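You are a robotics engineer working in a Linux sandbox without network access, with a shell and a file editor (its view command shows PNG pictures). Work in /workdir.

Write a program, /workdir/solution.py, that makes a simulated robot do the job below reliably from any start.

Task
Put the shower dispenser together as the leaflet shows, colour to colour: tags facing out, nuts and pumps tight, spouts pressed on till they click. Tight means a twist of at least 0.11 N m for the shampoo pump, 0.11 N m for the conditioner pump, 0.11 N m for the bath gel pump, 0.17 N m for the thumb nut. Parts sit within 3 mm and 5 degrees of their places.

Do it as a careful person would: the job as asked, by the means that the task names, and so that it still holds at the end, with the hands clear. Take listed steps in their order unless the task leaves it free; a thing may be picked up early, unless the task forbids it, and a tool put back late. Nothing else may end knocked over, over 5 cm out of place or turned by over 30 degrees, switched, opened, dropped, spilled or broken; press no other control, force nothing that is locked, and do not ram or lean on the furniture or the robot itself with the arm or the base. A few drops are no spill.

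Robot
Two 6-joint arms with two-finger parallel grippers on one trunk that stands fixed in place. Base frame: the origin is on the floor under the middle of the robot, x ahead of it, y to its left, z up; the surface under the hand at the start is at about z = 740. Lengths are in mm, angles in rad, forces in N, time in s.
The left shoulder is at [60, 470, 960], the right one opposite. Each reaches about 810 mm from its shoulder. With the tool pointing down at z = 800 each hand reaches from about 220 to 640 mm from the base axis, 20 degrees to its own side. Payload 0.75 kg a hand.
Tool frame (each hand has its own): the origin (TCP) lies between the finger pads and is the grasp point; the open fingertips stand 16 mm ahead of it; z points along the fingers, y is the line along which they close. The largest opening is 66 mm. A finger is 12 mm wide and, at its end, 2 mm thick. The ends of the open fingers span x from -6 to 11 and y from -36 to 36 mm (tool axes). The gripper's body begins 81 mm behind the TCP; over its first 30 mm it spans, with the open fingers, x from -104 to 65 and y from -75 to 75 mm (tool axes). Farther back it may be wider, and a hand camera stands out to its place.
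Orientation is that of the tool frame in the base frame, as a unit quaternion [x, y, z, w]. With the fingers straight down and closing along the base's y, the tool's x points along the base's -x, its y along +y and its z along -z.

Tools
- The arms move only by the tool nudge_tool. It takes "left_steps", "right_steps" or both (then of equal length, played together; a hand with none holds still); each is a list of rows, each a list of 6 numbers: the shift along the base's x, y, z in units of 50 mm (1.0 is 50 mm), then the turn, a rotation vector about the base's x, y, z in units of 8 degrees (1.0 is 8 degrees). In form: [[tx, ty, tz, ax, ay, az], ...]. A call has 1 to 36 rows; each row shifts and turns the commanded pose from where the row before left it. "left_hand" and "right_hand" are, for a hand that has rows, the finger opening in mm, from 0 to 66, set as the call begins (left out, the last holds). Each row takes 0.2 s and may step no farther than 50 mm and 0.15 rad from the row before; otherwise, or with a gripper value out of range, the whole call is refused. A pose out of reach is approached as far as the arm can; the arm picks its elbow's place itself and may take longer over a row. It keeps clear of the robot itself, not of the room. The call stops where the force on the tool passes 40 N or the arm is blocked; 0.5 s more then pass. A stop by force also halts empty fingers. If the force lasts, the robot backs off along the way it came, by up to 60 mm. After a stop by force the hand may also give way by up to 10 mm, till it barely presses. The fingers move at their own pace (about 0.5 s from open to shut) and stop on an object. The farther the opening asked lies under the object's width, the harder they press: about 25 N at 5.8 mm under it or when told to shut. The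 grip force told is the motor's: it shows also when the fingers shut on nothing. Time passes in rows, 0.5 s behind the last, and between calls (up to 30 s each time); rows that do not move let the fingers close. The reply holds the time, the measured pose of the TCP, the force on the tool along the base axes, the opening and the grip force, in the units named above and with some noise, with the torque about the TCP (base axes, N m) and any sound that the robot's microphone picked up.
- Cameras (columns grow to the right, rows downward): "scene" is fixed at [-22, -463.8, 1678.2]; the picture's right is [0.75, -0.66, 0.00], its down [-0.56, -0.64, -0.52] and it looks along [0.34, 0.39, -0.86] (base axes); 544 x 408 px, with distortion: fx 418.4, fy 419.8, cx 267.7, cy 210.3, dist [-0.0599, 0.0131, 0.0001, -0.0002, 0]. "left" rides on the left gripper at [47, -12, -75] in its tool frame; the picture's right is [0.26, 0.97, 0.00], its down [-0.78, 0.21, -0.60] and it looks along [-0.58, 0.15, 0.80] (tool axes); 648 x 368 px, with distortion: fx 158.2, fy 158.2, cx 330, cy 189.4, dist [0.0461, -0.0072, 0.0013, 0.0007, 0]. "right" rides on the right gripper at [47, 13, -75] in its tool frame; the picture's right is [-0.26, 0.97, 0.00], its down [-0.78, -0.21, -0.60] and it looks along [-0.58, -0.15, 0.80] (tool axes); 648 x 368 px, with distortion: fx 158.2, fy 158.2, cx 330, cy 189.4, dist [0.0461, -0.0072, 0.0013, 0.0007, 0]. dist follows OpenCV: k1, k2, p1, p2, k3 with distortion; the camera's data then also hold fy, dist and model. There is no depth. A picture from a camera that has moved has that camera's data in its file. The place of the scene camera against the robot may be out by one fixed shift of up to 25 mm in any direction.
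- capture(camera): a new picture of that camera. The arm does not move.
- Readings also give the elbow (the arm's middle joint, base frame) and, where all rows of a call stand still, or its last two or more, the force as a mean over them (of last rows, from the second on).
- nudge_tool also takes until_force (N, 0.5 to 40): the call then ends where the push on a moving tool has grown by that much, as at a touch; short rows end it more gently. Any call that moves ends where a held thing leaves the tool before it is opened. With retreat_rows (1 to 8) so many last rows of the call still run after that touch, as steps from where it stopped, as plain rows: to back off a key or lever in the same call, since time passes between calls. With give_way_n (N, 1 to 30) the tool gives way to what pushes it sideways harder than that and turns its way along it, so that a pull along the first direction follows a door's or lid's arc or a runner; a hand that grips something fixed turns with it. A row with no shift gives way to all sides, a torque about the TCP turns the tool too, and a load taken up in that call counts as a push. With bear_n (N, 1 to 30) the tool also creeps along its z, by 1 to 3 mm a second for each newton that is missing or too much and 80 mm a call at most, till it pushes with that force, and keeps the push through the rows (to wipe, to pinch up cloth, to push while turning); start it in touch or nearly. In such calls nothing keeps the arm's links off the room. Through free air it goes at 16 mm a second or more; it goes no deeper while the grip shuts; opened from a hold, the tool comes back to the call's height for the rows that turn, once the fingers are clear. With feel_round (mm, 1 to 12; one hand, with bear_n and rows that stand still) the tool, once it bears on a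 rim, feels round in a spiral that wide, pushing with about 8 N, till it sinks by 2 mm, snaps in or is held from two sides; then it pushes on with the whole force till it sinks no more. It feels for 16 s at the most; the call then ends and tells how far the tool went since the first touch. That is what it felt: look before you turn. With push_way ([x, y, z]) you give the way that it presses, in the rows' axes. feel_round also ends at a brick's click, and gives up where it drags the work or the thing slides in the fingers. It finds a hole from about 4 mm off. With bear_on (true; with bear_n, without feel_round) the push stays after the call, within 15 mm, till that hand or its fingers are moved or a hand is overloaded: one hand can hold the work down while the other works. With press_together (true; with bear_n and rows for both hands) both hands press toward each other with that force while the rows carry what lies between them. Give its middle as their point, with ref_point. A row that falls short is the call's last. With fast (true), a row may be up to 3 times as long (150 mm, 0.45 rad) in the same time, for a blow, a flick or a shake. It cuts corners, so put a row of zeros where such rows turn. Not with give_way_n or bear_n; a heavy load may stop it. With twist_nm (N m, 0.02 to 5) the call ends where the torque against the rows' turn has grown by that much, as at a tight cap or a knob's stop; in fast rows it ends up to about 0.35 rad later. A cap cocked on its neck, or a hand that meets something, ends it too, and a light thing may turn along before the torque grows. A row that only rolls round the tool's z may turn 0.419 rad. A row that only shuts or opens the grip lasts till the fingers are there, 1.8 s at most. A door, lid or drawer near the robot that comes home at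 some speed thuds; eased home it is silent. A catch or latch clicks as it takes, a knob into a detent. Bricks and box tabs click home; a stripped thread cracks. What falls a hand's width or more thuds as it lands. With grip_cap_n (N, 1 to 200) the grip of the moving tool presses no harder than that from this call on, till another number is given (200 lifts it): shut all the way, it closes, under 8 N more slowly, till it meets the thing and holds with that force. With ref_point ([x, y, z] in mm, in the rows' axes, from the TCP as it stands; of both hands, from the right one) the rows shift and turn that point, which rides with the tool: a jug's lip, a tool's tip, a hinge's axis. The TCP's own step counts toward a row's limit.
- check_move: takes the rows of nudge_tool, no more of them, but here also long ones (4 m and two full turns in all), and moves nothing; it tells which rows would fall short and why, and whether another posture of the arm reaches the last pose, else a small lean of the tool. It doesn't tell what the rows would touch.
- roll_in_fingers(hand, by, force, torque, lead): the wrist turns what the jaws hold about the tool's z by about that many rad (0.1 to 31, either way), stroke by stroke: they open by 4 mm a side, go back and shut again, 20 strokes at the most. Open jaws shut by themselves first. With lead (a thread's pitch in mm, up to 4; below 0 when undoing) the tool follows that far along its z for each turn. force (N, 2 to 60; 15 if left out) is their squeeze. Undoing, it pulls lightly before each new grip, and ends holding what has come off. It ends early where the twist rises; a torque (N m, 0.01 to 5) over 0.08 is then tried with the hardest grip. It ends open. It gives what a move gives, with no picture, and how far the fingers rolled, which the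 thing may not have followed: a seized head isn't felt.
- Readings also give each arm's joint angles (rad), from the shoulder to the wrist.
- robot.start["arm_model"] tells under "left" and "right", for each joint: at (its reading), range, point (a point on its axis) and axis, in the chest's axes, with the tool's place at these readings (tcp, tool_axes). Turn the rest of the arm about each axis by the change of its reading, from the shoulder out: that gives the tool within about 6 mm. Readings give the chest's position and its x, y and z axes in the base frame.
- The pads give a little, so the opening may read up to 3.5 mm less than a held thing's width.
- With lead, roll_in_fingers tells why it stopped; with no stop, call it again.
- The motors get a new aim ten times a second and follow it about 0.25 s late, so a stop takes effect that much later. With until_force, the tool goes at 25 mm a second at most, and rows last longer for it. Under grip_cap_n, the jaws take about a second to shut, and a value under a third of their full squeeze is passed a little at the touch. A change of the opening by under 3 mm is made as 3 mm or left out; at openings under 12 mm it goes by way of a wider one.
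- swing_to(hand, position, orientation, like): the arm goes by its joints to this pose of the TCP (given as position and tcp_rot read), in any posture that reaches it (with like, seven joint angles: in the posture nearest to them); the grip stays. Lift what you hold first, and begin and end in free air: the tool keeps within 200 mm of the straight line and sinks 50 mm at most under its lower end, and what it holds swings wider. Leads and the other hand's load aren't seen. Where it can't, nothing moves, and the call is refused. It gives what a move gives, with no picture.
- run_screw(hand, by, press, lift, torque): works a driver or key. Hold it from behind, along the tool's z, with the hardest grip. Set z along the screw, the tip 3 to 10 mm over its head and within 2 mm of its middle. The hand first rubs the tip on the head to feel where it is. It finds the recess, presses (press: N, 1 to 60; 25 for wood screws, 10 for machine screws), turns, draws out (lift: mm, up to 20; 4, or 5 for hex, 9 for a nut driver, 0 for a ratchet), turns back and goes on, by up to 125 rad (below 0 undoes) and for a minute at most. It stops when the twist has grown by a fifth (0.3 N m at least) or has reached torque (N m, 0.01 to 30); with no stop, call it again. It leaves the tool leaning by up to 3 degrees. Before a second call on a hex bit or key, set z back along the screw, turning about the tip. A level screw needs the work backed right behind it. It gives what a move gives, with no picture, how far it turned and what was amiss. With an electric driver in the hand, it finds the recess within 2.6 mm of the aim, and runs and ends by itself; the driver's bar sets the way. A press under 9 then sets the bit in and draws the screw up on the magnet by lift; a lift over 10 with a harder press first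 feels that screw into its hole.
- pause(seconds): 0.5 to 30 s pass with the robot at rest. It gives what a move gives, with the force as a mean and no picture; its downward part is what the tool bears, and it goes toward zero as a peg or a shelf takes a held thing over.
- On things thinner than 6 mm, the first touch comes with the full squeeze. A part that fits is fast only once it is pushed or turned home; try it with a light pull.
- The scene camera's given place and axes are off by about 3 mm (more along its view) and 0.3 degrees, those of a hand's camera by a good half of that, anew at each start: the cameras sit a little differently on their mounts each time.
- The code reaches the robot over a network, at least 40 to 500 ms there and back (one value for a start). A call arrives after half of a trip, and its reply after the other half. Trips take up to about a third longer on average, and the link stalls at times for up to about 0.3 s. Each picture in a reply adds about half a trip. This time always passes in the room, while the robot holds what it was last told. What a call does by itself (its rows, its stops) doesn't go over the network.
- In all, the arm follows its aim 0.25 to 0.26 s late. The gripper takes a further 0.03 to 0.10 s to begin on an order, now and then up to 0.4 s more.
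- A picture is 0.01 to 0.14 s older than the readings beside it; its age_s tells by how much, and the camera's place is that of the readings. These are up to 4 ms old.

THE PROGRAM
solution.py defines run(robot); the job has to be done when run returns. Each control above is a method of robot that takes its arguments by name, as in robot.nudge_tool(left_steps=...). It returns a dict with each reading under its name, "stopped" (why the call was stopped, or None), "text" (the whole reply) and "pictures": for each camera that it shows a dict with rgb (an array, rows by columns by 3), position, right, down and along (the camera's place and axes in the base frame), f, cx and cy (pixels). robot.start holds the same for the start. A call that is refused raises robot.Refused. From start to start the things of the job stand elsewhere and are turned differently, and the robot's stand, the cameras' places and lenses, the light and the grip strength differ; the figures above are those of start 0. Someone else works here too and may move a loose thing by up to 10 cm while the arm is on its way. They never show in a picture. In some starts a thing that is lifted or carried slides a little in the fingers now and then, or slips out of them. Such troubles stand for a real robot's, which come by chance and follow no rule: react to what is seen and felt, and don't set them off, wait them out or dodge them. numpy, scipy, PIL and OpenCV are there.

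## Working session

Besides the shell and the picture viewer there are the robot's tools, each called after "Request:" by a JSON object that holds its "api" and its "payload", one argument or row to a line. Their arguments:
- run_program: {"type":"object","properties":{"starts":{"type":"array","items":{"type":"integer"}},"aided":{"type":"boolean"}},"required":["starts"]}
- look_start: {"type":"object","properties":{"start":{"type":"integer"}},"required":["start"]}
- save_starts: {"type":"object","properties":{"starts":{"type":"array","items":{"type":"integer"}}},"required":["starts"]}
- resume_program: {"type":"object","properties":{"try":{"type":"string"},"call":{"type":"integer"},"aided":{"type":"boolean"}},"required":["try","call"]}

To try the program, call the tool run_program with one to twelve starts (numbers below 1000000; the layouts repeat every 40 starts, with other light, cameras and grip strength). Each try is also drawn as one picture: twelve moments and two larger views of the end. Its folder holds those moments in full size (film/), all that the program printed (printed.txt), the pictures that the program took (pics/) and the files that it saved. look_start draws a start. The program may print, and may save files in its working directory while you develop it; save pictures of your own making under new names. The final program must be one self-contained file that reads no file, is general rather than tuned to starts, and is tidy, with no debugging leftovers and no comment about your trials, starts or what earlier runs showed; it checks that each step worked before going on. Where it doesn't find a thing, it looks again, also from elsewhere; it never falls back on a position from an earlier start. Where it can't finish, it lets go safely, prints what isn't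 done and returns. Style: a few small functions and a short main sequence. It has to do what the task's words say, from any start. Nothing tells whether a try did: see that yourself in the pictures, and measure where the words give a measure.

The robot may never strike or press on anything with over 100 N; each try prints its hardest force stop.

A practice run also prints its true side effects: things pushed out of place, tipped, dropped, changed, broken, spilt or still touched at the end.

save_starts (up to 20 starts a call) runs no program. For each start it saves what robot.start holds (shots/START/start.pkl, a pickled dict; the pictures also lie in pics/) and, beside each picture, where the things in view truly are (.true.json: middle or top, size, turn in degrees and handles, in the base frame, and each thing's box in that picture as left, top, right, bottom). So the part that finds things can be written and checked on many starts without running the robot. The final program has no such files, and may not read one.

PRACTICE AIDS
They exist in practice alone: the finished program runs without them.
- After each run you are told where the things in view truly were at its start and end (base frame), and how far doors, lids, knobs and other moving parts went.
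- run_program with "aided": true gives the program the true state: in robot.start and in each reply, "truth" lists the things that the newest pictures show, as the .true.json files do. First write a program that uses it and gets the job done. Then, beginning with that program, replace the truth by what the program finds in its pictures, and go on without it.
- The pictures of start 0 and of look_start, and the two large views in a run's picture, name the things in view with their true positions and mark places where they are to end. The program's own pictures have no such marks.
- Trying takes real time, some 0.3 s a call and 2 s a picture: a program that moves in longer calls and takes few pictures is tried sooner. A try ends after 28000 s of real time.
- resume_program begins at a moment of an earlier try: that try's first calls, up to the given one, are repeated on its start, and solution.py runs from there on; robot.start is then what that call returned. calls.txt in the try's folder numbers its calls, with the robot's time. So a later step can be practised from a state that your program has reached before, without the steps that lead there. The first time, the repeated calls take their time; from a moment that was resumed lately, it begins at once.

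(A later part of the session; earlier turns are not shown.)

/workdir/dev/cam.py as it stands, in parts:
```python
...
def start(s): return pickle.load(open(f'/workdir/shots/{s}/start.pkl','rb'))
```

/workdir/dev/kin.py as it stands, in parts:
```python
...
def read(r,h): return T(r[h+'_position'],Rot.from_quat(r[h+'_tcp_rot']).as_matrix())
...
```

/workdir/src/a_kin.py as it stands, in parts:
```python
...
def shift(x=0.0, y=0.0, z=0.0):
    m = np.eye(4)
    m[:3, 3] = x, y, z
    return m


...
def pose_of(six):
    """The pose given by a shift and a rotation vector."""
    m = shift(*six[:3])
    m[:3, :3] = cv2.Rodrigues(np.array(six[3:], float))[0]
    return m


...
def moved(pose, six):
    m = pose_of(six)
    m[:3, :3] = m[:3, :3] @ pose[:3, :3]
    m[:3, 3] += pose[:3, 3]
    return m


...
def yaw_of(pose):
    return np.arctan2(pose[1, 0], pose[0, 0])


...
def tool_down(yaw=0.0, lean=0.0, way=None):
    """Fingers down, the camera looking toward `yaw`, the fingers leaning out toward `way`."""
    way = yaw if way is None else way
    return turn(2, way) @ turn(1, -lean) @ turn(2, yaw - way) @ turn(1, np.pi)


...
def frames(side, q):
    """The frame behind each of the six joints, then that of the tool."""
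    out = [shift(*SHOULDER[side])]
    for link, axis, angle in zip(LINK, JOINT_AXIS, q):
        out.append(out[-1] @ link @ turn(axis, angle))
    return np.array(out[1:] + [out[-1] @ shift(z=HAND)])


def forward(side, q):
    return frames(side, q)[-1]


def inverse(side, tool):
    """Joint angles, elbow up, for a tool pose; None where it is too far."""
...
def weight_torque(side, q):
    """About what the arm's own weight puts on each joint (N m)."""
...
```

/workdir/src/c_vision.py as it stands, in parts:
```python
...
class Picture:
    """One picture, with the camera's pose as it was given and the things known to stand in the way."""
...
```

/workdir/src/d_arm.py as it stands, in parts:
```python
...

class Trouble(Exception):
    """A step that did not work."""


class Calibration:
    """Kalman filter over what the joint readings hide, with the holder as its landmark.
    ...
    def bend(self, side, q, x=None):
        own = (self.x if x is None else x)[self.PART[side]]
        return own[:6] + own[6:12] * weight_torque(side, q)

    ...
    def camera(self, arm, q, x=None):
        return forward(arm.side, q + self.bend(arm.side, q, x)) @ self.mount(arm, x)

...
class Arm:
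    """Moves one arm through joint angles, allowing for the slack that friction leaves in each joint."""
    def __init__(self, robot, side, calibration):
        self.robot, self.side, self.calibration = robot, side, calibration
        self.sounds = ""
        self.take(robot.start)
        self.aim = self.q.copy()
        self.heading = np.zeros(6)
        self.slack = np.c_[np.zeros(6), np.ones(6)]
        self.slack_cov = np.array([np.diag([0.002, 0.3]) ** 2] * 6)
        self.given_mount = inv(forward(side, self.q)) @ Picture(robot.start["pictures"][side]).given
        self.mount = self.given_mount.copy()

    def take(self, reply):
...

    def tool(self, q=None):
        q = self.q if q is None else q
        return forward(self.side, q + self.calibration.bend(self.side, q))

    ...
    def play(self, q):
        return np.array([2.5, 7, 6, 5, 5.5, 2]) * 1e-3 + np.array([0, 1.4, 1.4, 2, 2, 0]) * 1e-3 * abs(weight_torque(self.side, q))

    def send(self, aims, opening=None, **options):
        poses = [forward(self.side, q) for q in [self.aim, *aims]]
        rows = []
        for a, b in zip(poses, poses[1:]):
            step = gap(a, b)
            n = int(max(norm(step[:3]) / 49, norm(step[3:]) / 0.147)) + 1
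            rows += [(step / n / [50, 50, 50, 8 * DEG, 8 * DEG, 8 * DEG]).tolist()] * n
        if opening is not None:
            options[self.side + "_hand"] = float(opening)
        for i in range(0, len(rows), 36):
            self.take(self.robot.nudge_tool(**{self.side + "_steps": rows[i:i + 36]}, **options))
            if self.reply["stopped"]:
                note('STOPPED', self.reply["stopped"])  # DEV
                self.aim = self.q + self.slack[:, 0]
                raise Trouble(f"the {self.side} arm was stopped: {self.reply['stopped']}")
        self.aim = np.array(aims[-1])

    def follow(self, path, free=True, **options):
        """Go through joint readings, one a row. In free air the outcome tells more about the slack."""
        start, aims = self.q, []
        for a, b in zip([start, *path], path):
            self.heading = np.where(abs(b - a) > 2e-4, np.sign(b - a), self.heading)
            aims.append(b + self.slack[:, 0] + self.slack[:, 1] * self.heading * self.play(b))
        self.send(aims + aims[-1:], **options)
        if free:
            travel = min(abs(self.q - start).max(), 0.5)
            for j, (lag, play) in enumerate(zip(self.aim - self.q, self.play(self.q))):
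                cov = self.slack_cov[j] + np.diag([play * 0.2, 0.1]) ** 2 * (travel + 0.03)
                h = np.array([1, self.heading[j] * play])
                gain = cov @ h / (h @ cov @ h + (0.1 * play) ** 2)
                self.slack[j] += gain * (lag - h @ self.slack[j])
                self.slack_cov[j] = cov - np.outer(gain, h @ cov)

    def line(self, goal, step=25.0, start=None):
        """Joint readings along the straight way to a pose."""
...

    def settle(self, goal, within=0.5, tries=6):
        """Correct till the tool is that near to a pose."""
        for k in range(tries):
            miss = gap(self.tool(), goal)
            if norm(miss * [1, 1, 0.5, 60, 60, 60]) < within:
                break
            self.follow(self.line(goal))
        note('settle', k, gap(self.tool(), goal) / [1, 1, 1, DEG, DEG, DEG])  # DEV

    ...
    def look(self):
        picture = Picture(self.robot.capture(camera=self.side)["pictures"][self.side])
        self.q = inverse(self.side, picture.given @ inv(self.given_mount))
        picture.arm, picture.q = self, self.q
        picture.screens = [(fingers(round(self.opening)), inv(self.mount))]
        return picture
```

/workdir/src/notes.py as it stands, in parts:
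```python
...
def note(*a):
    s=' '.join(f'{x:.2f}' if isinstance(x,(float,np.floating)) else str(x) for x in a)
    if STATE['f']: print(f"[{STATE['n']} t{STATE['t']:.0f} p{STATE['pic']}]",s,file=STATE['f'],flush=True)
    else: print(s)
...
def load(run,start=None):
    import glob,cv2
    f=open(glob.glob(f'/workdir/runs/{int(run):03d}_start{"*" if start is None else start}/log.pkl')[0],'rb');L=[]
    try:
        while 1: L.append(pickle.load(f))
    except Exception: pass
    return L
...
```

```bash
cd /workdir/src; cat > t_lag2.py <<'E'
from d_arm import *
import notes,sys
from scipy.optimize import least_squares
L=notes.load(*sys.argv[1].split('_'))
np.set_printoptions(precision=1,formatter=dict(float=lambda x:f'{x:6.1f}'))
for h in('left','right'):
    class A: side=h;take=Arm.take
    a=A();a.take(L[0]['r']);C=forward(h,a.q);pq=a.q;D=[];print(h,L[0]['r'][h+'_position'],L[0]['r'][h+'_tcp_rot'],a.q*57.3)
    for l in L[1:103]:
        if l['name']!='nudge_tool' or h+'_steps' not in l['kw']: continue
        for r in l['kw'][h+'_steps']: C=moved(C,np.array(r)*[50,50,50,8*DEG,8*DEG,8*DEG])
        a.take(l['r']);D.append((l['n'],len(l['kw'][h+'_steps']),C,a.q,a.q-pq,weight_torque(h,a.q)));pq=a.q
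    lag=lambda x,d:inverse(h,shift(*x[:3])@d[2]@pose_of(np.r_[x[18:21],x[3:6]*1e-3]))-d[3]
    def res(x): return np.r_[np.concatenate([(lag(x,d)*1e3-np.sign(d[4])*(x[6:12]+x[12:18]*abs(d[5]))-x[21:27]*d[5])*(abs(d[4])>.004) for d in D]),x[12:]*.3]
    s=least_squares(res,np.zeros(27),loss='soft_l1');print(s.x.reshape(-1,3).round(1).tolist(),np.std(s.fun[s.fun!=0]))
    for d in D[:22]: print(d[0],d[1],'dq',np.clip(d[4]*1e3,-99,99),'lag',lag(s.x,d)*1e3,'tau',d[5][1:5])
E
python3 t_lag2.py 10
```

```text
left [353.8, 14.5, 966.0] [0.001, 1.0, 0.006, -0.003] [ -57.2   42.3   43.2    0.0   95.4  -57.1]
[[0.1, -0.5, 14.1], [21.6, -14.6, -0.8], [1.7, 11.2, 20.8], [2.3, 4.7, 3.0], [0.0, 1.3, -3.5], [1.1, -3.3, -0.0], [-0.2, 0.1, -0.0], [-0.0, -3.3, -2.2], [-6.0, 3.0, 0.0]] 3.2822949085695097
1 13 dq [  99.0  -99.0   99.0  -13.5  -73.0   99.0] lag [   4.3  -25.9    3.7   -3.8   -3.8    7.3] tau [   2.8    3.7    0.0   -0.0]
3 13 dq [ -99.0   99.0  -99.0    2.9  -99.0   99.0] lag [   0.4   -5.1  -14.8   -0.2   -7.5    3.9] tau [   7.7    3.9    0.0    0.2]
5 2 dq [  -0.0   -0.3   44.8    7.0   22.9   -4.9] lag [   3.1  -48.0    1.5    3.3    4.9   -2.0] tau [   7.6    3.8    0.0    0.2]
6 2 dq [   2.0   -6.5  -26.5    4.8  -24.1   -7.1] lag [   2.5  -45.2  -17.3   -0.7   -1.3   -2.6] tau [   7.6    3.9   -0.0    0.2]
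7 2 dq [   0.0   -0.4    9.5  -22.6   10.1   -4.0] lag [   2.4  -46.2   -0.8   -3.8    3.0   -1.2] tau [   7.6    3.9    0.0    0.2]
8 2 dq [   0.3   -1.5  -11.8   19.0   -3.9    4.0] lag [   2.2  -43.6  -14.2    2.6   -3.1    5.4] tau [   7.6    3.9    0.0    0.2]
9 2 dq [   0.3    0.4   14.0    0.3   -2.2    0.2] lag [  -0.3   -5.5   -3.4    4.4    6.5   -3.5] tau [   7.6    3.9    0.0    0.2]
10 2 dq [  -0.2    1.2   -0.8    4.7    1.7   -0.1] lag [  -0.6   -5.3  -22.1    0.3    6.5   -4.4] tau [   7.6    3.9   -0.0    0.2]
12 4 dq [   0.7  -99.0   99.0  -40.0  -99.0    5.0] lag [   2.5  -41.8   -4.5   -8.6    0.1    5.9] tau [   7.0    3.9    0.0    0.5]
13 2 dq [   0.3    0.9   -4.6   -0.9    7.0    3.0] lag [  -0.6   -1.6  -17.6    7.3    4.7  -10.2] tau [   7.0    3.9    0.0    0.5]
14 2 dq [  -0.2    5.0   -3.6   15.1   -3.2  -14.9] lag [  -1.1   -2.2  -15.6    4.4   -1.7   -3.1] tau [   7.0    3.9    0.0    0.5]
15 2 dq [   0.4    1.2    5.1    1.9   -1.8    0.0] lag [  -1.7   -3.7   -4.0    5.0    8.0   -5.6] tau [   7.0    3.9    0.0    0.5]
16 2 dq [  -1.3    3.6   -8.7    5.0    9.0   -4.1] lag [  -0.9   -6.7  -11.8    0.6    0.5   -3.2] tau [   7.0    3.9    0.0    0.5]
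17 2 dq [   1.1   -2.1    2.8  -15.4   -5.5   -0.4] lag [   1.4  -44.8   -2.4    2.4   -2.5   -2.4] tau [   7.0    3.9    0.0    0.5]
18 2 dq [   0.6   -1.9    0.7   12.3   -1.8   14.1] lag [  -2.3  -43.7   -2.8    1.8   -0.2    3.7] tau [   7.0    3.9    0.0    0.5]
20 10 dq [ -88.4   99.0  -99.0   66.6   99.0  -99.0] lag [  -1.6   -4.8  -16.9   -0.1    5.7   -5.6] tau [   8.7    3.9   -0.0    0.2]
21 2 dq [   3.7    6.0  -23.0  -23.8   24.2   16.0] lag [   2.6   -8.7  -10.3   -5.3    0.7    5.6] tau [   8.7    3.9   -0.0    0.2]
22 2 dq [   6.7   -2.6    6.6  -25.6    3.6   26.1] lag [   1.4  -52.2    0.4   -2.8   -0.7    2.3] tau [   8.7    3.9    0.0    0.2]
23 2 dq [   0.9   -3.8   -3.4   -4.9  -20.6    7.2] lag [   0.6  -48.2  -18.2   -0.3    3.8   -2.7] tau [   8.7    3.9    0.0    0.2]
24 2 dq [  -0.1   -2.2    0.1    0.0    6.6   -5.2] lag [  -3.5   -1.7  -13.3    7.4   11.5  -10.1] tau [   8.7    3.9    0.0    0.2]
25 2 dq [  -1.1    5.8    1.9    5.0   10.5    1.9] lag [  -2.5   -5.1  -15.2    2.2    5.6   -0.1] tau [   8.7    3.9    0.0    0.2]
26 2 dq [   0.3   -5.2   -1.2   -5.1   -2.1    0.7] lag [   1.3  -45.0  -20.6   -0.8   10.2   -0.8] tau [   8.7    3.9    0.0    0.2]
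right [415.3, -378.2, 1029.3] [-0.001, 1.0, -0.002, -0.005] [  14.5    2.1   93.4   -0.1   85.2   14.3]
[[-0.3, -1.4, 9.5], [-3.1, -17.2, 1.9], [2.5, 13.6, 24.0], [0.7, 5.0, 2.9], [-0.0, 0.7, -4.6], [7.1, -10.1, -0.0], [0.5, 0.2, 2.7], [-0.0, -3.7, -0.9], [-2.9, -11.3, 0.0]] 3.1600915147563384
53 4 dq [  32.6  -99.0   99.0    3.5   86.1   32.5] lag [  -1.8  -35.0    9.4    1.1    5.0    3.0] tau [   2.8    3.7   -0.0   -0.0]
55 11 dq [  99.0   99.0  -99.0   -3.6  -99.0  -99.0] lag [   3.1   -5.9  -11.5    0.6   -5.8   -4.4] tau [   6.7    3.8    0.0    0.2]
57 2 dq [   6.2   -8.8  -12.7    8.7    2.1    0.1] lag [   1.2  -44.5   -8.6    0.6   -1.5   -0.0] tau [   6.7    3.8   -0.0    0.2]
58 2 dq [  -3.2    3.9   26.6   -1.9    2.9   -2.0] lag [  -1.9   -8.7    7.9   -5.2    0.4    1.8] tau [   6.7    3.7   -0.0    0.2]
59 2 dq [   2.9   -2.0  -24.8   -1.9    2.2    0.0] lag [   1.0  -45.7   -8.9   -6.2    1.0    2.6] tau [   6.7    3.8   -0.0    0.2]
60 2 dq [  -1.8   -3.6   10.3   -3.3   -0.2   -0.1] lag [  -0.9  -43.1    3.1   -4.4    2.1    3.4] tau [   6.7    3.8    0.0    0.2]
61 2 dq [   1.2    2.6   -4.9    0.0    0.1    0.2] lag [   1.4   -6.1  -11.5   -4.5    2.0    4.1] tau [   6.7    3.8    0.0    0.2]
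63 4 dq [   5.8  -93.0   99.0   -8.9  -99.0   22.7] lag [   1.0  -39.8    4.0   -0.4   -8.2    0.0] tau [   6.1    3.7    0.0    0.4]
64 2 dq [   0.3    3.8    1.8    1.9   -7.3    4.8] lag [  -2.0   -6.6    4.5    3.3   -5.7   -3.4] tau [   6.1    3.7    0.0    0.4]
65 2 dq [   0.2   -0.5   -7.5    0.3    8.8   -9.5] lag [  -2.8  -41.6   -8.0   -2.1   -5.3   -2.1] tau [   6.1    3.7    0.0    0.4]
66 2 dq [  -0.2   -3.1    5.4    0.1   -8.4   -0.1] lag [  -2.9  -39.6    5.5   -3.2   -5.1    4.5] tau [   6.1    3.7    0.0    0.4]
67 2 dq [   0.0   -0.7    2.6   -9.2    0.2   13.9] lag [  -3.0   -3.7    5.1    4.9   -2.2   -6.3] tau [   6.1    3.7    0.0    0.4]
68 2 dq [  -0.8    5.2   -2.5   12.7    1.6   -7.1] lag [  -2.3   -7.3   -7.1   -0.8   -3.1   -4.0] tau [   6.1    3.7    0.0    0.4]
69 2 dq [   1.0   -0.8    0.6   -1.4    0.2   -6.7] lag [   0.1  -42.9    5.1   -3.7   -2.7    1.9] tau [   6.1    3.7    0.0    0.4]
71 10 dq [ -93.5   99.0  -99.0   25.3   99.0  -99.0] lag [  -3.3   -8.0  -10.9    1.3    5.0   -2.7] tau [   7.8    3.7   -0.0    0.1]
72 2 dq [   1.0   -0.3    0.2   -4.5    3.1    1.3] lag [   0.9  -51.7    0.3   -1.0   -1.8   -1.4] tau [   7.8    3.7   -0.0    0.1]
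73 2 dq [   2.3   -7.3    0.2   -2.2   -1.7    1.9] lag [   2.0  -49.6   -0.1   -3.6   -5.3    0.3] tau [   7.8    3.8   -0.0    0.1]
74 2 dq [   0.4   -0.6   -0.4   -0.1    0.1    0.1] lag [   2.7  -49.1    0.2   -5.6   -7.9    1.7] tau [   7.8    3.8   -0.0    0.1]
75 2 dq [   2.3    0.4    2.0   -7.2  -12.3    3.8] lag [   1.3   -7.3    0.8   -0.6    1.2   -0.8] tau [   7.8    3.8   -0.0    0.2]
76 2 dq [  -0.9    4.0   -5.6    3.6   11.5   -0.1] lag [  -3.0  -11.1   -7.8    1.2    0.4   -3.6] tau [   7.8    3.8   -0.0    0.1]
77 2 dq [   0.4   -5.6    1.6   -0.1   -7.6   -1.8] lag [   1.6  -48.3    2.0   -2.8    0.7   -2.7] tau [   7.8    3.8   -0.0    0.2]
79 17 dq [  99.0   -7.6   10.5  -71.8    1.1   99.0] lag [   1.4  -41.4   -2.5   -0.6    0.2    6.3] tau [   7.8    3.8    0.0    0.2]
```

```bash
cd /workdir/src; cat > t_lag3.py <<'E'
from d_arm import *
import notes,sys,pickle
from scipy.optimize import least_squares
np.set_printoptions(precision=1,formatter=dict(float=lambda x:f'{x:5.1f}'))
def data(run,st,h):
    class A: side=h;take=Arm.take
    a=A();D=[]
    if run>=10:
        L=notes.load(run,st);a.take(L[0]['r']);C=forward(h,a.q);q0=pq=a.q
        for l in L[1:103]:
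            if l['name']!='nudge_tool' or h+'_steps' not in l['kw']: continue
            for r in l['kw'][h+'_steps']: C=moved(C,np.array(r)*[50,50,50,8*DEG,8*DEG,8*DEG])
            a.take(l['r']);D.append((C,a.q,a.q-pq,weight_torque(h,a.q)));pq=a.q
    else:
        L=pickle.load(open(f'/workdir/runs/{run:03d}_start{st}/log.pkl','rb'))['log'];q0=None;pq=0
        for l in L:
            if l['h']==h: a.take(l['r']);D.append((l['cmd'],a.q,a.q-pq,weight_torque(h,a.q)));pq=a.q
    return q0,D
for run,st in((10,3),(5,3),(6,44),(6,50),(6,71)):
  for h in('left','right'):
    q0,D=data(run,st,h)
    lag=lambda x,d:inverse(h,shift(*x[:3])@d[0]@pose_of(np.r_[0,0,0,x[3:6]*1e-3]))-d[1]
    def pred(x,d): t=d[3];return np.sign(d[2])*(x[6:12]+np.r_[0,x[12],0,x[13],x[13],0]*abs(t))-np.r_[0,x[14],x[15],x[16],x[16],0]*t
    def res(x):
        r=[(lag(x,d)*1e3-pred(x,d))*(abs(d[2])>.004) for d in D[1:]]
        if q0 is not None: r.append(3*(lag(x,(forward(h,q0),q0))*1e3-pred(x,(0,0,0,weight_torque(h,q0)))))
        return np.r_[np.concatenate(r),(x[12:]-[1.5,2,3.4,2,4])*.5]
    s=least_squares(res,np.zeros(17),loss='soft_l1');R=s.fun[:-5].reshape(-1,6)
    print(st,h[0],'off',s.x[:6],'b',s.x[6:14],'sag',s.x[14:],'sd',np.array([1.48*np.median(abs(r[r!=0])) for r in R.T]),R[-1]/3 if run>=10 else '')
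E
python3 t_lag3.py
```

```text
3 l off [  0.1  -0.4  13.3  21.9 -14.0  -0.8] b [  1.5   9.6   6.9   2.0   3.3   2.8   1.5   1.0] sag [  3.2   1.5   4.3] sd [  1.5   1.8   2.9   2.3   3.1   3.5] [ -0.2   5.6   0.5  -0.2   0.8  -0.9]
3 r off [ -0.4  -0.4   6.5  -3.7 -17.6   0.4] b [  2.7  11.3   7.4   1.2   3.6   3.2   1.1   3.8] sag [  3.4   1.0   5.8] sd [  1.8   2.5   3.1   2.3   3.5   4.8] [ -0.3   2.1   0.8  -0.8   0.2   0.0]
3 l off [  0.0  -0.5  13.0  22.2 -11.5  -1.1] b [  3.0  14.8   8.5   3.4   4.9   4.1   0.8   7.4] sag [  3.2   1.0  11.6] sd [  2.4   2.6   4.3   3.7   4.9   4.5] 
3 r off [ -0.8   0.1   6.5  -4.0 -16.7  -1.3] b [  2.9  10.8   9.6   2.5   6.8   7.3   1.3   5.4] sag [  3.7   1.1   3.8] sd [  1.9   2.2   3.7   4.2   4.0   3.5] Traceback (most recent call last):
  File "/workdir/src/t_lag3.py", line 28, in <module>
    s=least_squares(res,np.zeros(17),loss='soft_l1');R=s.fun[:-5].reshape(-1,6)
    return func(*args, **kwargs)
    result = trf(vector_fun.fun, vector_fun.jac, x0, f0, J0, lb, ub, ftol, xtol,
                 gtol, max_nfev, x_scale, loss_function, tr_solver,
                 tr_options.copy(), verbose, callback=callback_wrapped)
    return trf_no_bounds(
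        fun, jac, x0, f0, J0, ftol, xtol, gtol, max_nfev, x_scale,
        loss_function, tr_solver, tr_options, verbose, callback=callback)
    f_new = fun(x_new)
    self._update_fun()
    ~~~~~~~~~~~~~~~~^^
    self.f = self.fun_wrapped(xp_copy(self.x))
             ~~~~~~~~~~~~~~~~^^^^^^^^^^^^^^^^^
    return np.atleast_1d(self.fun(x))
                         ~~~~~~~~^^^
    return self.f(x, *self.args, **self.kwargs)
           ~~~~~~^^^^^^^^^^^^^^^^^^^^^^^^^^^^^^
  File "/workdir/src/t_lag3.py", line 25, in res
    r=[(lag(x,d)*1e3-pred(x,d))*(abs(d[2])>.004) for d in D[1:]]
        ~~~^^^^^
  File "/workdir/src/t_lag3.py", line 22, in <lambda>
    lag=lambda x,d:inverse(h,shift(*x[:3])@d[0]@pose_of(np.r_[0,0,0,x[3:6]*1e-3]))-d[1]
                   ~~~~~~~~~~~~~~~~~~~~~~~~~~~~~~~~~~~~~~~~~~~~~~~~~~~~~~~~~~~~~~~^~~~~
TypeError: unsupported operand type(s) for -: 'NoneType' and 'float'
```

```bash
cd /workdir/src; python3 - <<'E'
s=open('d_arm.py').read()
s=s.replace("self.aim = self.q.copy()","self.aim = self.q + self.sag(self.q)")
s=s.replace('''        return np.array([2.5, 7, 6, 5, 5.5, 2]) * 1e-3 + np.array([0, 1.4, 1.4, 2, 2, 0]) * 1e-3 * abs(weight_torque(self.side, q))
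''','''        return ([2.2, 10.5, 7.5, 2, 3.5, 3] + [0, 1.25, 0, 3, 3, 0] * abs(weight_torque(self.side, q))) / 1000

    def sag(self, q):
        return [0, -3.3, -1.2, -5, -5, 0] * weight_torque(self.side, q) / 1000
''')
s=s.replace("self.aim = self.q + self.slack[:, 0]","self.aim = self.q + self.sag(self.q) + self.slack[:, 0]")
s=s.replace("aims.append(b + self.slack[:, 0]","aims.append(b + self.sag(b) + self.slack[:, 0]")
s=s.replace("zip(self.aim - self.q,","zip(self.aim - self.q - self.sag(self.q),")
open('d_arm.py','w').write(s)
E
cp exp.py exp0.py; cat > exp.py <<'E'
from exp0 import *
def run(robot):
    cal=Calibration();R=Arm(robot,'right',cal)
    np.set_printoptions(formatter=dict(float=lambda x:f'{x:5.1f}'))
    M=shift(400,-130,980)@tool_down(.8);go(R,M);R.follow(R.line(shift(z=-20)@M,10));R.look();q0=R.q;a0=R.aim
    def rep(t): q=R.q;R.look();note(t,'aim',(R.aim-a0)*1e3,'q',(R.q-q0)*1e3,'read',(q-R.q)*1e3,'xyz',gap(forward('right',q0),forward('right',R.q))[:3])
    dz=inverse('right',shift(z=-1)@forward('right',a0))-a0
    for i in range(10):
        R.send([a0-dz*20,a0-dz*40,a0-dz*40,a0-dz*20,a0-dz*10,a0,a0]);rep('ud')
    for i in range(6): R.send([a0]);rep('still')
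    for i in range(16): R.send([R.aim+dz*.5]);rep('z')
    for i in range(16): R.send([R.aim+np.eye(6)[5]*.002]);rep('q5')
    for i in range(16): R.send([R.aim+np.eye(6)[0]*.0007]);rep('q0')
E
```

```text
(no output)
```

Request:
{"api": "run_program", "payload": {
  "starts": [3]
}}

```text
start 3: the program ran to its end; ended at 107 s after 131 calls; force stops 0; side effects: none; picture: runs/011_start3/film.png
truly, at the start (base frame, mm): dispenser holder middle [392.0, -30.0, 809.0], turned -88.0 degrees; shampoo refill middle [534.0, 307.0, 809.0], turned -105.0 degrees; shampoo tag middle [416.0, 359.0, 762.0], turned -112.0 degrees; conditioner refill middle [553.0, -21.0, 809.0], turned 81.0 degrees; conditioner tag middle [358.0, 215.0, 762.0], turned -112.0 degrees; bath gel refill middle [528.0, 154.0, 809.0], turned 64.0 degrees; bath gel tag middle [387.0, 287.0, 762.0], turned -112.0 degrees; lock plate middle [276.0, 266.0, 755.0], turned -85.0 degrees; shampoo pump middle [554.0, -160.0, 751.0], turned -162.0 degrees; shampoo spout middle [314.0, -464.0, 750.0], turned -21.0 degrees; conditioner pump middle [320.0, -212.0, 754.0], turned -38.0 degrees; conditioner spout middle [601.0, -341.0, 750.0], turned -151.0 degrees; bath gel pump middle [399.0, -525.0, 751.0], turned 158.0 degrees; bath gel spout middle [494.0, -493.0, 750.0], turned 67.0 degrees; thumb nut middle [284.0, 42.0, 746.0], turned -151.0 degrees; thumb nut middle [381.0, -224.0, 746.0], turned -113.0 degrees
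truly, at the end (base frame, mm): dispenser holder middle [392.0, -30.0, 809.0], turned -88.0 degrees; shampoo refill middle [534.0, 307.0, 809.0], turned -105.0 degrees; shampoo tag middle [416.0, 359.0, 762.0], turned -112.0 degrees; conditioner refill middle [553.0, -21.0, 809.0], turned 81.0 degrees; conditioner tag middle [358.0, 215.0, 762.0], turned -112.0 degrees; bath gel refill middle [528.0, 154.0, 809.0], turned 64.0 degrees; bath gel tag middle [387.0, 287.0, 762.0], turned -112.0 degrees; lock plate middle [276.0, 266.0, 755.0], turned -85.0 degrees; shampoo pump middle [554.0, -160.0, 751.0], turned -162.0 degrees; conditioner pump middle [320.0, -212.0, 754.0], turned -38.0 degrees; conditioner spout middle [601.0, -341.0, 750.0], turned -151.0 degrees; bath gel pump middle [399.0, -525.0, 751.0], turned 158.0 degrees; bath gel spout middle [494.0, -493.0, 750.0], turned 67.0 degrees; thumb nut middle [284.0, 42.0, 746.0], turned -151.0 degrees; thumb nut middle [381.0, -224.0, 746.0], turned -113.0 degrees; pump stand middle [488.0, -350.0, 800.0], turned -90.0 degrees
```

```bash
cd /workdir; cut -d']' -f2- runs/011*/notes.txt
```

```text
 go [ -0.3   0.3   2.5   0.1  -0.3   0.1]
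 ud aim [  0.0   0.0   0.0   0.0   0.0   0.0] q [  0.8   0.6   3.1  -0.2  -3.2   0.8] read [ -1.0  -2.0   1.3   0.1  -0.7  -0.5] xyz [ -0.3   0.2  -1.2]
 ud aim [  0.0   0.0   0.0   0.0   0.0   0.0] q [  1.2   1.0   8.3  -0.5  -4.4   1.0] read [ -0.5  -1.6   1.8   0.1  -0.6  -0.5] xyz [ -1.1  -0.5  -2.9]
 ud aim [  0.0   0.0   0.0   0.0   0.0   0.0] q [  1.2   1.4   4.9  -0.5  -1.8   1.2] read [ -0.4  -1.0   1.5   0.1  -1.2  -0.7] xyz [ -0.9  -0.3  -2.1]
 ud aim [  0.0   0.0   0.0   0.0   0.0   0.0] q [  1.6   1.6   2.7  -0.5  -0.4   1.6] read [ -0.8  -1.3   2.1  -0.0  -1.1   0.6] xyz [ -0.9   0.1  -1.6]
 ud aim [  0.0   0.0   0.0   0.0   0.0   0.0] q [  2.2   1.9   4.4  -0.9  -0.9   1.9] read [ -1.3  -1.2   1.8   0.4  -0.8   0.3] xyz [ -1.3  -0.0  -2.2]
 ud aim [  0.0   0.0   0.0   0.0   0.0   0.0] q [  2.8   1.6   2.6  -1.1  -0.8   3.0] read [ -1.2  -0.9   2.5   0.3  -2.5  -0.6] xyz [ -1.1   0.5  -1.5]
 ud aim [  0.0   0.0   0.0   0.0   0.0   0.0] q [  2.8   2.0   2.4  -1.3  -0.3   2.9] read [ -1.1  -0.9   2.3   0.4  -1.8  -0.5] xyz [ -1.2   0.4  -1.7]
 ud aim [  0.0   0.0   0.0   0.0   0.0   0.0] q [  3.2   2.3   1.4  -1.4   1.1   3.1] read [ -1.2  -0.8   2.3   0.7  -2.5  -0.7] xyz [ -1.3   0.5  -1.5]
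 ud aim [  0.0   0.0   0.0   0.0   0.0   0.0] q [  3.4   2.5   2.0  -1.5  -0.1   3.2] read [ -1.3  -0.8   2.4   0.8  -2.1  -0.7] xyz [ -1.3   0.6  -1.8]
 ud aim [  0.0   0.0   0.0   0.0   0.0   0.0] q [  3.5   3.0   0.2  -1.6   0.9   3.2] read [ -1.3  -1.1   2.8   0.9  -2.6  -0.8] xyz [ -1.1   0.8  -1.5]
 still aim [  0.0   0.0   0.0   0.0   0.0   0.0] q [  3.6   3.2   1.4  -1.6   0.6   3.1] read [ -1.2  -1.3   3.1   0.9  -2.8  -0.9] xyz [ -1.3   0.7  -1.9]
 still aim [  0.0   0.0   0.0   0.0   0.0   0.0] q [  4.0   3.7   3.3  -1.5  -1.1   3.3] read [ -1.4  -1.7   1.8   0.9  -0.8  -1.1] xyz [ -1.6   0.7  -2.8]
 still aim [  0.0   0.0   0.0   0.0   0.0   0.0] q [  4.0   4.3   3.5  -1.5  -1.2   3.2] read [ -0.7  -2.0   2.6  -0.5  -0.8   0.8] xyz [ -1.6   0.7  -3.1]
 still aim [  0.0   0.0   0.0   0.0   0.0   0.0] q [  4.0   4.3   4.3  -1.5  -1.1   3.3] read [ -0.4  -2.2   2.9  -0.3  -1.8   0.7] xyz [ -1.7   0.6  -3.3]
 still aim [  0.0   0.0   0.0   0.0   0.0   0.0] q [  4.2   4.5   5.1  -1.5  -1.5   3.4] read [ -0.4  -2.0   2.3  -0.4  -1.2   0.7] xyz [ -1.9   0.5  -3.7]
 still aim [  0.0   0.0   0.0   0.0   0.0   0.0] q [  4.2   4.8   5.3  -1.6  -1.5   3.4] read [ -0.4  -2.2   2.9  -0.3  -1.3   0.7] xyz [ -1.9   0.5  -3.9]
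 z aim [ -0.0   0.3   1.3  -0.0  -1.5   0.0] q [  4.5   3.8   7.6  -1.6  -2.9   3.6] read [ -0.9  -0.6   0.2  -0.4  -0.5   0.4] xyz [ -2.2   0.4  -4.1]
 z aim [ -0.0   0.5   2.5  -0.0  -3.0   0.0] q [  4.5   4.1   8.3  -1.7  -4.9   3.7] read [ -1.1  -0.4  -0.4  -0.4   0.4   0.4] xyz [ -2.0   0.6  -4.4]
 z aim [ -0.0   0.8   3.8  -0.0  -4.6   0.0] q [  4.5   5.9   6.6  -1.5  -3.9   3.4] read [ -0.6  -2.3   3.3  -1.5  -0.8   0.7] xyz [ -1.9   0.7  -4.8]
 z aim [ -0.0   1.1   5.0  -0.0  -6.1   0.0] q [  4.7   5.9   7.7  -1.6  -6.0   3.6] read [ -0.7  -1.9   2.7  -1.4  -0.6   0.6] xyz [ -1.9   0.9  -5.1]
 z aim [ -0.0   1.3   6.3  -0.0  -7.6   0.0] q [  4.5   5.5   9.9  -1.7  -7.4   3.8] read [ -0.5  -1.5   2.4  -1.3  -1.2   0.3] xyz [ -2.0   0.6  -5.5]
 z aim [ -0.0   1.6   7.5  -0.0  -9.1   0.0] q [  4.7   5.9  10.5  -1.8  -8.7   4.0] read [ -0.7  -1.3   1.6  -1.3  -0.3   0.1] xyz [ -1.9   0.7  -5.9]
 z aim [ -0.0   1.9   8.8  -0.0 -10.6   0.0] q [  4.3   6.7  10.5  -1.5  -9.4   3.7] read [ -0.2  -1.9   2.2  -1.4  -1.0   0.5] xyz [ -1.8   0.7  -6.4]
 z aim [ -0.0   2.1  10.0  -0.0 -12.2   0.0] q [  4.3   6.9  11.5  -1.6 -10.6   3.7] read [ -0.2  -1.8   1.7  -1.4  -0.5   0.4] xyz [ -1.8   0.7  -6.7]
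 z aim [ -0.0   2.4  11.3  -0.0 -13.7   0.1] q [  4.4   5.7  16.1  -1.8 -14.3   3.7] read [ -0.4   0.0  -0.8  -1.2   0.9   0.5] xyz [ -2.0   0.4  -7.5]
 z aim [ -0.0   2.7  12.5  -0.0 -15.2   0.1] q [  4.4   6.3  16.5  -1.8 -15.6   3.7] read [ -0.4  -0.9   0.5  -0.9  -0.0   0.5] xyz [ -1.9   0.6  -7.9]
 z aim [ -0.0   2.9  13.8  -0.0 -16.7   0.1] q [  4.1   7.6  14.8  -1.9 -14.8   3.6] read [ -0.1  -2.0   2.3  -1.1  -0.7   0.5] xyz [ -1.6   0.6  -8.0]
 z aim [ -0.0   3.2  15.0  -0.0 -18.2   0.1] q [  4.1   7.8  15.7  -1.9 -16.0   3.6] read [ -0.0  -2.4   2.9  -1.0  -1.6   0.5] xyz [ -1.6   0.6  -8.4]
 z aim [ -0.0   3.5  16.3  -0.0 -19.8   0.1] q [  4.2   8.2  16.4  -1.8 -19.7   3.6] read [ -0.4  -2.0   2.6  -1.1  -1.2   0.5] xyz [ -1.3   1.1  -8.8]
 z aim [ -0.0   3.7  17.5  -0.0 -21.3   0.1] q [  4.4   8.6  17.0  -1.9 -19.7   3.8] read [ -0.6  -2.0   3.1  -1.0  -2.3   0.3] xyz [ -1.4   1.0  -9.2]
 z aim [ -0.0   4.0  18.8  -0.0 -22.8   0.1] q [  4.5   8.4  18.9  -1.8 -21.8   3.9] read [ -0.6  -0.9   1.2  -0.8  -0.5   0.3] xyz [ -1.5   1.1  -9.6]
 z aim [ -0.0   4.3  20.0  -0.0 -24.3   0.1] q [  4.3   9.2  19.5  -2.0 -23.4   3.6] read [ -0.7  -1.8   2.7  -1.0  -1.8   0.5] xyz [ -1.3   1.1 -10.2]
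 q5 aim [ -0.0   4.3  20.0  -0.0 -24.3   2.1] q [  4.1   9.1  21.1  -2.0 -24.1   3.6] read [ -1.1  -1.6   2.5  -0.4  -1.6   0.4] xyz [ -1.4   0.8 -10.7]
 q5 aim [ -0.0   4.3  20.0  -0.0 -24.3   4.1] q [  4.0   9.0  23.5  -2.1 -25.8   3.8] read [ -0.7  -1.1   0.9  -0.3   0.3   0.2] xyz [ -1.6   0.5 -11.3]
 q5 aim [ -0.0   4.3  20.0  -0.0 -24.3   6.1] q [  3.8   9.3  24.2  -2.0 -26.0   3.8] read [ -0.6  -1.5   1.5  -0.5   0.3   0.2] xyz [ -1.6   0.4 -11.6]
 q5 aim [ -0.0   4.3  20.0  -0.0 -24.3   8.1] q [  3.8   9.6  24.4  -2.1 -26.0   3.8] read [ -0.8  -1.1   1.4  -0.4   0.4   0.5] xyz [ -1.6   0.4 -11.8]
 q5 aim [ -0.0   4.3  20.0  -0.0 -24.3  10.1] q [  3.5  10.0  25.7   0.7 -28.8   9.4] read [ -0.8  -1.3   0.7  -0.1   1.4  -5.2] xyz [ -1.8   0.8 -12.4]
 q5 aim [ -0.0   4.3  20.0  -0.0 -24.3  12.1] q [  3.3  10.4  27.8  -3.0 -30.2  12.7] read [ -0.6  -1.8   2.6   0.5  -1.5  -0.3] xyz [ -1.3   0.0 -13.2]
 q5 aim [ -0.0   4.3  20.0  -0.0 -24.3  14.1] q [  3.4  10.7  28.5  -3.1 -30.5  12.8] read [ -0.8  -1.7   2.4   0.6  -1.2  -0.4] xyz [ -1.5   0.0 -13.6]
 q5 aim [ -0.0   4.3  20.0  -0.0 -24.3  16.1] q [  3.6  10.7  28.9  -3.2 -30.5  12.9] read [ -1.0  -1.7   2.7   0.6  -1.6  -0.5] xyz [ -1.6  -0.0 -13.7]
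 q5 aim [ -0.0   4.3  20.0  -0.0 -24.3  18.1] q [  3.0  10.7  29.7   1.1 -30.9  14.1] read [ -0.8  -2.3   3.0  -1.8  -1.9   0.1] xyz [ -2.1   0.3 -14.0]
 q5 aim [ -0.0   4.3  20.0  -0.0 -24.3  20.1] q [  2.7  11.0  29.8   1.2 -30.8  14.0] read [ -0.8  -2.2   3.0  -0.8  -2.0   0.1] xyz [ -2.0   0.1 -14.1]
 q5 aim [ -0.0   4.3  20.0  -0.0 -24.3  22.1] q [  2.7  10.8  29.2  -3.1 -29.9  21.5] read [ -0.3  -2.1   3.8  -1.5  -2.5  -0.1] xyz [ -1.4  -0.5 -13.8]
 q5 aim [ -0.0   4.3  20.0  -0.0 -24.3  24.1] q [  2.9  11.0  28.8  -3.3 -29.8  21.6] read [ -0.4  -2.1   3.8  -1.3  -2.2  -0.2] xyz [ -1.4  -0.4 -13.8]
 q5 aim [ -0.0   4.3  20.0  -0.0 -24.3  26.1] q [  2.9  11.5  28.0  -3.3 -29.5  21.6] read [ -0.4  -2.1   3.8  -1.2  -1.8  -0.2] xyz [ -1.3  -0.3 -13.8]
 q5 aim [ -0.0   4.3  20.0  -0.0 -24.3  28.1] q [  3.2  12.0  27.3   0.5 -29.7  24.4] read [ -0.8  -2.1   3.8  -1.0  -2.2  -1.2] xyz [ -1.8   0.5 -13.8]
 q5 aim [ -0.0   4.3  20.0  -0.0 -24.3  30.1] q [  3.2  12.0  27.2   0.6 -29.6  24.7] read [ -0.8  -2.1   3.9  -0.1  -2.5  -0.6] xyz [ -1.8   0.5 -13.9]
 q5 aim [ -0.0   4.3  20.0  -0.0 -24.3  32.1] q [  3.2  11.6  28.6  -3.7 -29.8  32.8] read [ -0.5  -1.0   2.4  -0.6  -1.7  -1.2] xyz [ -1.4  -0.3 -14.0]
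 q0 aim [  0.7   4.3  20.0  -0.0 -24.3  32.1] q [  3.4  12.0  28.2  -3.8 -29.6  32.8] read [ -0.6  -1.3   2.9  -0.6  -1.9  -1.2] xyz [ -1.5  -0.2 -14.1]
 q0 aim [  1.4   4.3  20.0  -0.0 -24.3  32.1] q [  3.6  12.0  28.7  -3.9 -29.7  32.9] read [ -0.5  -1.2   2.5  -0.5  -1.9   0.4] xyz [ -1.6  -0.2 -14.3]
 q0 aim [  2.1   4.3  20.0  -0.0 -24.3  32.1] q [  3.8  12.0  29.1  -4.0 -29.8  32.9] read [ -0.6  -1.5   3.1  -0.3  -2.4   0.4] xyz [ -1.7  -0.2 -14.4]
 q0 aim [  2.8   4.3  20.0  -0.0 -24.3  32.1] q [  6.9  12.4  29.4  -4.2 -30.6  36.6] read [ -0.7  -2.2   2.5  -0.1  -0.0   0.4] xyz [ -2.7   0.8 -14.7]
 q0 aim [  3.5   4.3  20.0  -0.0 -24.3  32.1] q [  7.0  12.5  28.8  -4.3 -30.2  36.7] read [ -0.7  -2.3   3.1  -0.1  -0.7   0.4] xyz [ -2.7   0.9 -14.6]
 q0 aim [  4.2   4.3  20.0  -0.0 -24.3  32.1] q [  6.9  12.8  28.4  -4.4 -30.1  36.6] read [ -0.7  -2.6   3.2  -0.0  -0.8   0.5] xyz [ -2.5   0.9 -14.5]
 q0 aim [  4.9   4.3  20.0  -0.0 -24.3  32.1] q [  7.2  12.6  28.3  -4.4 -30.0  36.8] read [ -0.8  -2.5   3.1   0.1  -1.1   0.4] xyz [ -2.6   1.1 -14.4]
 q0 aim [  5.6   4.3  20.0  -0.0 -24.3  32.1] q [  8.6  13.1  27.4  -4.3 -29.7  38.4] read [ -0.8  -2.3   2.7  -0.2  -1.1  -0.2] xyz [ -3.0   1.7 -14.4]
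 q0 aim [  6.3   4.3  20.0  -0.0 -24.3  32.1] q [  8.7  13.3  27.2  -4.3 -29.4  38.3] read [ -0.7  -2.5   3.0  -0.1  -1.3  -0.0] xyz [ -3.0   1.6 -14.5]
 q0 aim [  7.0   4.3  20.0  -0.0 -24.3  32.1] q [  9.0  13.4  27.0  -4.4 -29.0  38.5] read [ -0.8  -2.4   3.2   0.1  -1.5  -0.3] xyz [ -3.2   1.7 -14.5]
 q0 aim [  7.7   4.3  20.0  -0.0 -24.3  32.1] q [  9.4  12.5  28.8  -4.5 -32.5  35.1] read [ -1.2  -1.6   1.8   0.3  -0.7  -0.1] xyz [ -3.1   2.0 -14.5]
 q0 aim [  8.4   4.3  20.0  -0.0 -24.3  32.1] q [  9.6  12.4  30.4  -4.5 -33.1  35.0] read [ -1.0  -1.2   1.6  -0.3  -1.1   0.1] xyz [ -3.4   1.9 -15.0]
 q0 aim [  9.1   4.3  20.0  -0.0 -24.3  32.1] q [ 10.2  13.1  30.1  -4.6 -33.1  34.4] read [ -0.7  -1.9   3.2  -0.1  -1.4   0.6] xyz [ -3.5   2.1 -15.2]
 q0 aim [  9.8   4.3  20.0  -0.0 -24.3  32.1] q [ 10.4  13.2  30.7  -4.7 -33.4  34.4] read [ -0.4  -2.0   2.9   0.2  -1.0   0.7] xyz [ -3.6   2.1 -15.4]
 q0 aim [ 10.5   4.3  20.0  -0.0 -24.3  32.1] q [ 10.5  13.2  31.4  -4.7 -33.8  34.3] read [ -0.5  -2.0   2.9   0.2  -0.9   0.7] xyz [ -3.7   2.1 -15.6]
 q0 aim [ 11.2   4.3  20.0  -0.0 -24.3  32.1] q [ 10.7  13.1  31.9  -4.7 -34.0  34.4] read [ -0.6  -2.0   2.7   0.3  -0.6   0.7] xyz [ -3.9   2.1 -15.7]
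```

```bash
cd /workdir/src; python3 - <<'E'
s=open('d_arm.py').read()
a=s.index("        self.given_mount = inv(");b=s.index("    def tool(self")
s=s[:a]+'''        self.mount = inv(forward(side, self.q)) @ Picture(robot.start["pictures"][side]).given
        self.given_mount, self.pictures = self.mount.copy(), 0

    def take(self, reply):
        side = self.side
        q = np.delete(reply[side + "_joint angles"], 2) * ([1] * 6 if side == "right" else [-1, 1, 1, -1, 1, -1])
        read = shift(*reply[side + "_position"])
        read[:3, :3] = Rotation.from_quat(reply[side + "_tcp_rot"]).as_matrix()
        fine = inverse(side, moved(read, gap(read, forward(side, q)) * [0, 0, 0, 0.5, 0.5, 0.5]))
        self.q = q if fine is None or abs(fine - q).max() > 0.05 else fine
        self.opening, self.grip = reply[side + "_gripper_width"], reply[side + "_grasp_force"]
        self.reply = reply

'''+s[b:]
s=s.replace('''        self.q = inverse(self.side, picture.given @ inv(self.given_mount))
''','''        self.pictures += 1
        mount = inv(forward(self.side, self.q)) @ picture.given
        self.given_mount = moved(self.given_mount, gap(self.given_mount, mount) / self.pictures)
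        self.q = inverse(self.side, picture.given @ inv(self.given_mount))
''')
s=s.replace('''                cov = self.slack_cov[j] + np.diag([play * 0.2, 0.1]) ** 2 * (travel + 0.03)
                h = np.array([1, self.heading[j] * play])
                gain = cov @ h / (h @ cov @ h + (0.1 * play) ** 2)''','''                cov = self.slack_cov[j] + np.diag([play * 0.15, 0.03]) ** 2 * (travel + 0.05)
                h = np.array([1, self.heading[j] * play])
                gain = cov @ h / (h @ cov @ h + JITTER[j] ** 2)''')
s=s.replace('''class Trouble''','''JITTER = np.array([1.2, 1.8, 2.5, 2.5, 3, 3.5]) / 1000


class Trouble''',1)
s=s.replace("np.diag([0.002, 0.3])","np.diag([0.003, 0.2])")
s=s.replace("def settle(self, goal, within=0.5, tries=6)","def settle(self, goal, within=0.8, tries=4)").replace("[1, 1, 0.5, 60, 60, 60]","[1, 1, 0.4, 30, 30, 30]")
open('d_arm.py','w').write(s)
s=open('exp0.py').read()
s=s[:s.index('def run(')]+'''
import pickle,notes
def checkpoint(name,cal,arms,**k):
    note('CHECKPOINT',name)
    pickle.dump((cal,[{k:v for k,v in a.__dict__.items() if k not in('robot','calibration','reply')} for a in arms],k),open(f'/workdir/view/state_{name}.pkl','wb'))
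def restore(name,robot):
    cal,ds,k=pickle.load(open(f'/workdir/view/state_{name}.pkl','rb'));arms=[]
    for d in ds:
        a=Arm.__new__(Arm);a.__dict__.update(d);a.robot=robot;a.calibration=cal;a.take(robot.pause(seconds=.5));arms.append(a)
    return cal,*arms
def calibrate(robot):
    cal=Calibration();H=tp('dispenser holder');cal.x[36:]=*H[:2,3],yaw_of(H);cal.cov[36:,36:]*=1e-3
    L,R=[Arm(robot,s,cal) for s in('left','right')]
    for arm,s in((L,1),(R,-1)):
        go(arm,shift(300,s*400,1060)@tool_down(0));ps=[arm.look()]
        a=az(arm,H[:3,3])
        for k,(d,z,lean,dy,dw) in enumerate([(70,200,15,0,0),(50,170,10,55,0),(90,180,30,45,45),(70,180,30,0,0),(50,170,10,-55,0),(90,180,30,-45,-45)]):
            w=a+dw*DEG;M=shift(H[0,3]-d*np.cos(a+dy*DEG),H[1,3]-d*np.sin(a+dy*DEG),TABLE+z)@tool_down(a+dy*DEG,lean*DEG,w)
            if go(arm,M):
                if k==0: mountcal(arm,ps+[arm.look()])
                see_holder(arm,k<3)
        note(arm.slack.T*[[1000],[1]])
        note(cal.x[cal.PART[arm.side]]/np.r_[[DEG]*12,1,1,1,[DEG]*3])
        go(arm,shift(300,s*400,1060)@tool_down(0))
    return cal,L,R
'''
open('exp0.py','w').write(s)
E
cat > exp.py <<'E'
from exp0 import *
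def run(robot):
    cal,L,R=calibrate(robot);checkpoint('cal',cal,(L,R))
    go(L,shift(300,110,1130)@tool_down(-90*DEG,50*DEG,-90*DEG))
    for yaw,lean,w in((0,0,66),(90,0,66),(180,0,20),(90,60,20),(-90,0,20)):
        go(R,shift(300,-70,1050+lean*1.5)@tool_down(yaw*DEG,lean*DEG),opening=w);notes.STATE['extra']=dict(cam=cal.camera(L,L.q),tool=R.tool(),f=frames('right',R.q+cal.bend('right',R.q)));L.look()
E
```

```text
(no output)
```

Request:
{"api": "run_program", "payload": {
  "starts": [3],
  "aided": true
}}

```text
start 3: the program ran to its end; ended at 81 s after 43 calls; force stops 0; side effects: none; picture: runs/012_start3/film.png
truly, at the start (base frame, mm): dispenser holder middle [392.0, -30.0, 809.0], turned -88.0 degrees; shampoo refill middle [534.0, 307.0, 809.0], turned -105.0 degrees; shampoo tag middle [416.0, 359.0, 762.0], turned -112.0 degrees; conditioner refill middle [553.0, -21.0, 809.0], turned 81.0 degrees; conditioner tag middle [358.0, 215.0, 762.0], turned -112.0 degrees; bath gel refill middle [528.0, 154.0, 809.0], turned 64.0 degrees; bath gel tag middle [387.0, 287.0, 762.0], turned -112.0 degrees; lock plate middle [276.0, 266.0, 755.0], turned -85.0 degrees; shampoo pump middle [554.0, -160.0, 751.0], turned -162.0 degrees; shampoo spout middle [314.0, -464.0, 750.0], turned -21.0 degrees; conditioner pump middle [320.0, -212.0, 754.0], turned -38.0 degrees; conditioner spout middle [601.0, -341.0, 750.0], turned -151.0 degrees; bath gel pump middle [399.0, -525.0, 751.0], turned 158.0 degrees; bath gel spout middle [494.0, -493.0, 750.0], turned 67.0 degrees; thumb nut middle [284.0, 42.0, 746.0], turned -151.0 degrees; thumb nut middle [381.0, -224.0, 746.0], turned -113.0 degrees
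truly, at the end (base frame, mm): dispenser holder middle [392.0, -30.0, 809.0], turned -88.0 degrees; shampoo refill middle [534.0, 307.0, 809.0], turned -105.0 degrees; shampoo tag middle [416.0, 359.0, 762.0], turned -112.0 degrees; conditioner refill middle [553.0, -21.0, 809.0], turned 81.0 degrees; bath gel refill middle [528.0, 154.0, 809.0], turned 64.0 degrees; lock plate middle [276.0, 266.0, 755.0], turned -85.0 degrees; shampoo pump middle [554.0, -160.0, 751.0], turned -162.0 degrees; shampoo spout middle [314.0, -464.0, 750.0], turned -21.0 degrees; conditioner pump middle [320.0, -212.0, 754.0], turned -38.0 degrees; conditioner spout middle [601.0, -341.0, 750.0], turned -151.0 degrees; bath gel pump middle [399.0, -525.0, 751.0], turned 158.0 degrees; bath gel spout middle [494.0, -493.0, 750.0], turned 67.0 degrees; thumb nut middle [284.0, 42.0, 746.0], turned -151.0 degrees; thumb nut middle [381.0, -224.0, 746.0], turned -113.0 degrees; plate rest middle [276.0, 266.0, 746.0], turned -85.0 degrees; pump stand middle [488.0, -350.0, 800.0], turned -90.0 degrees
```

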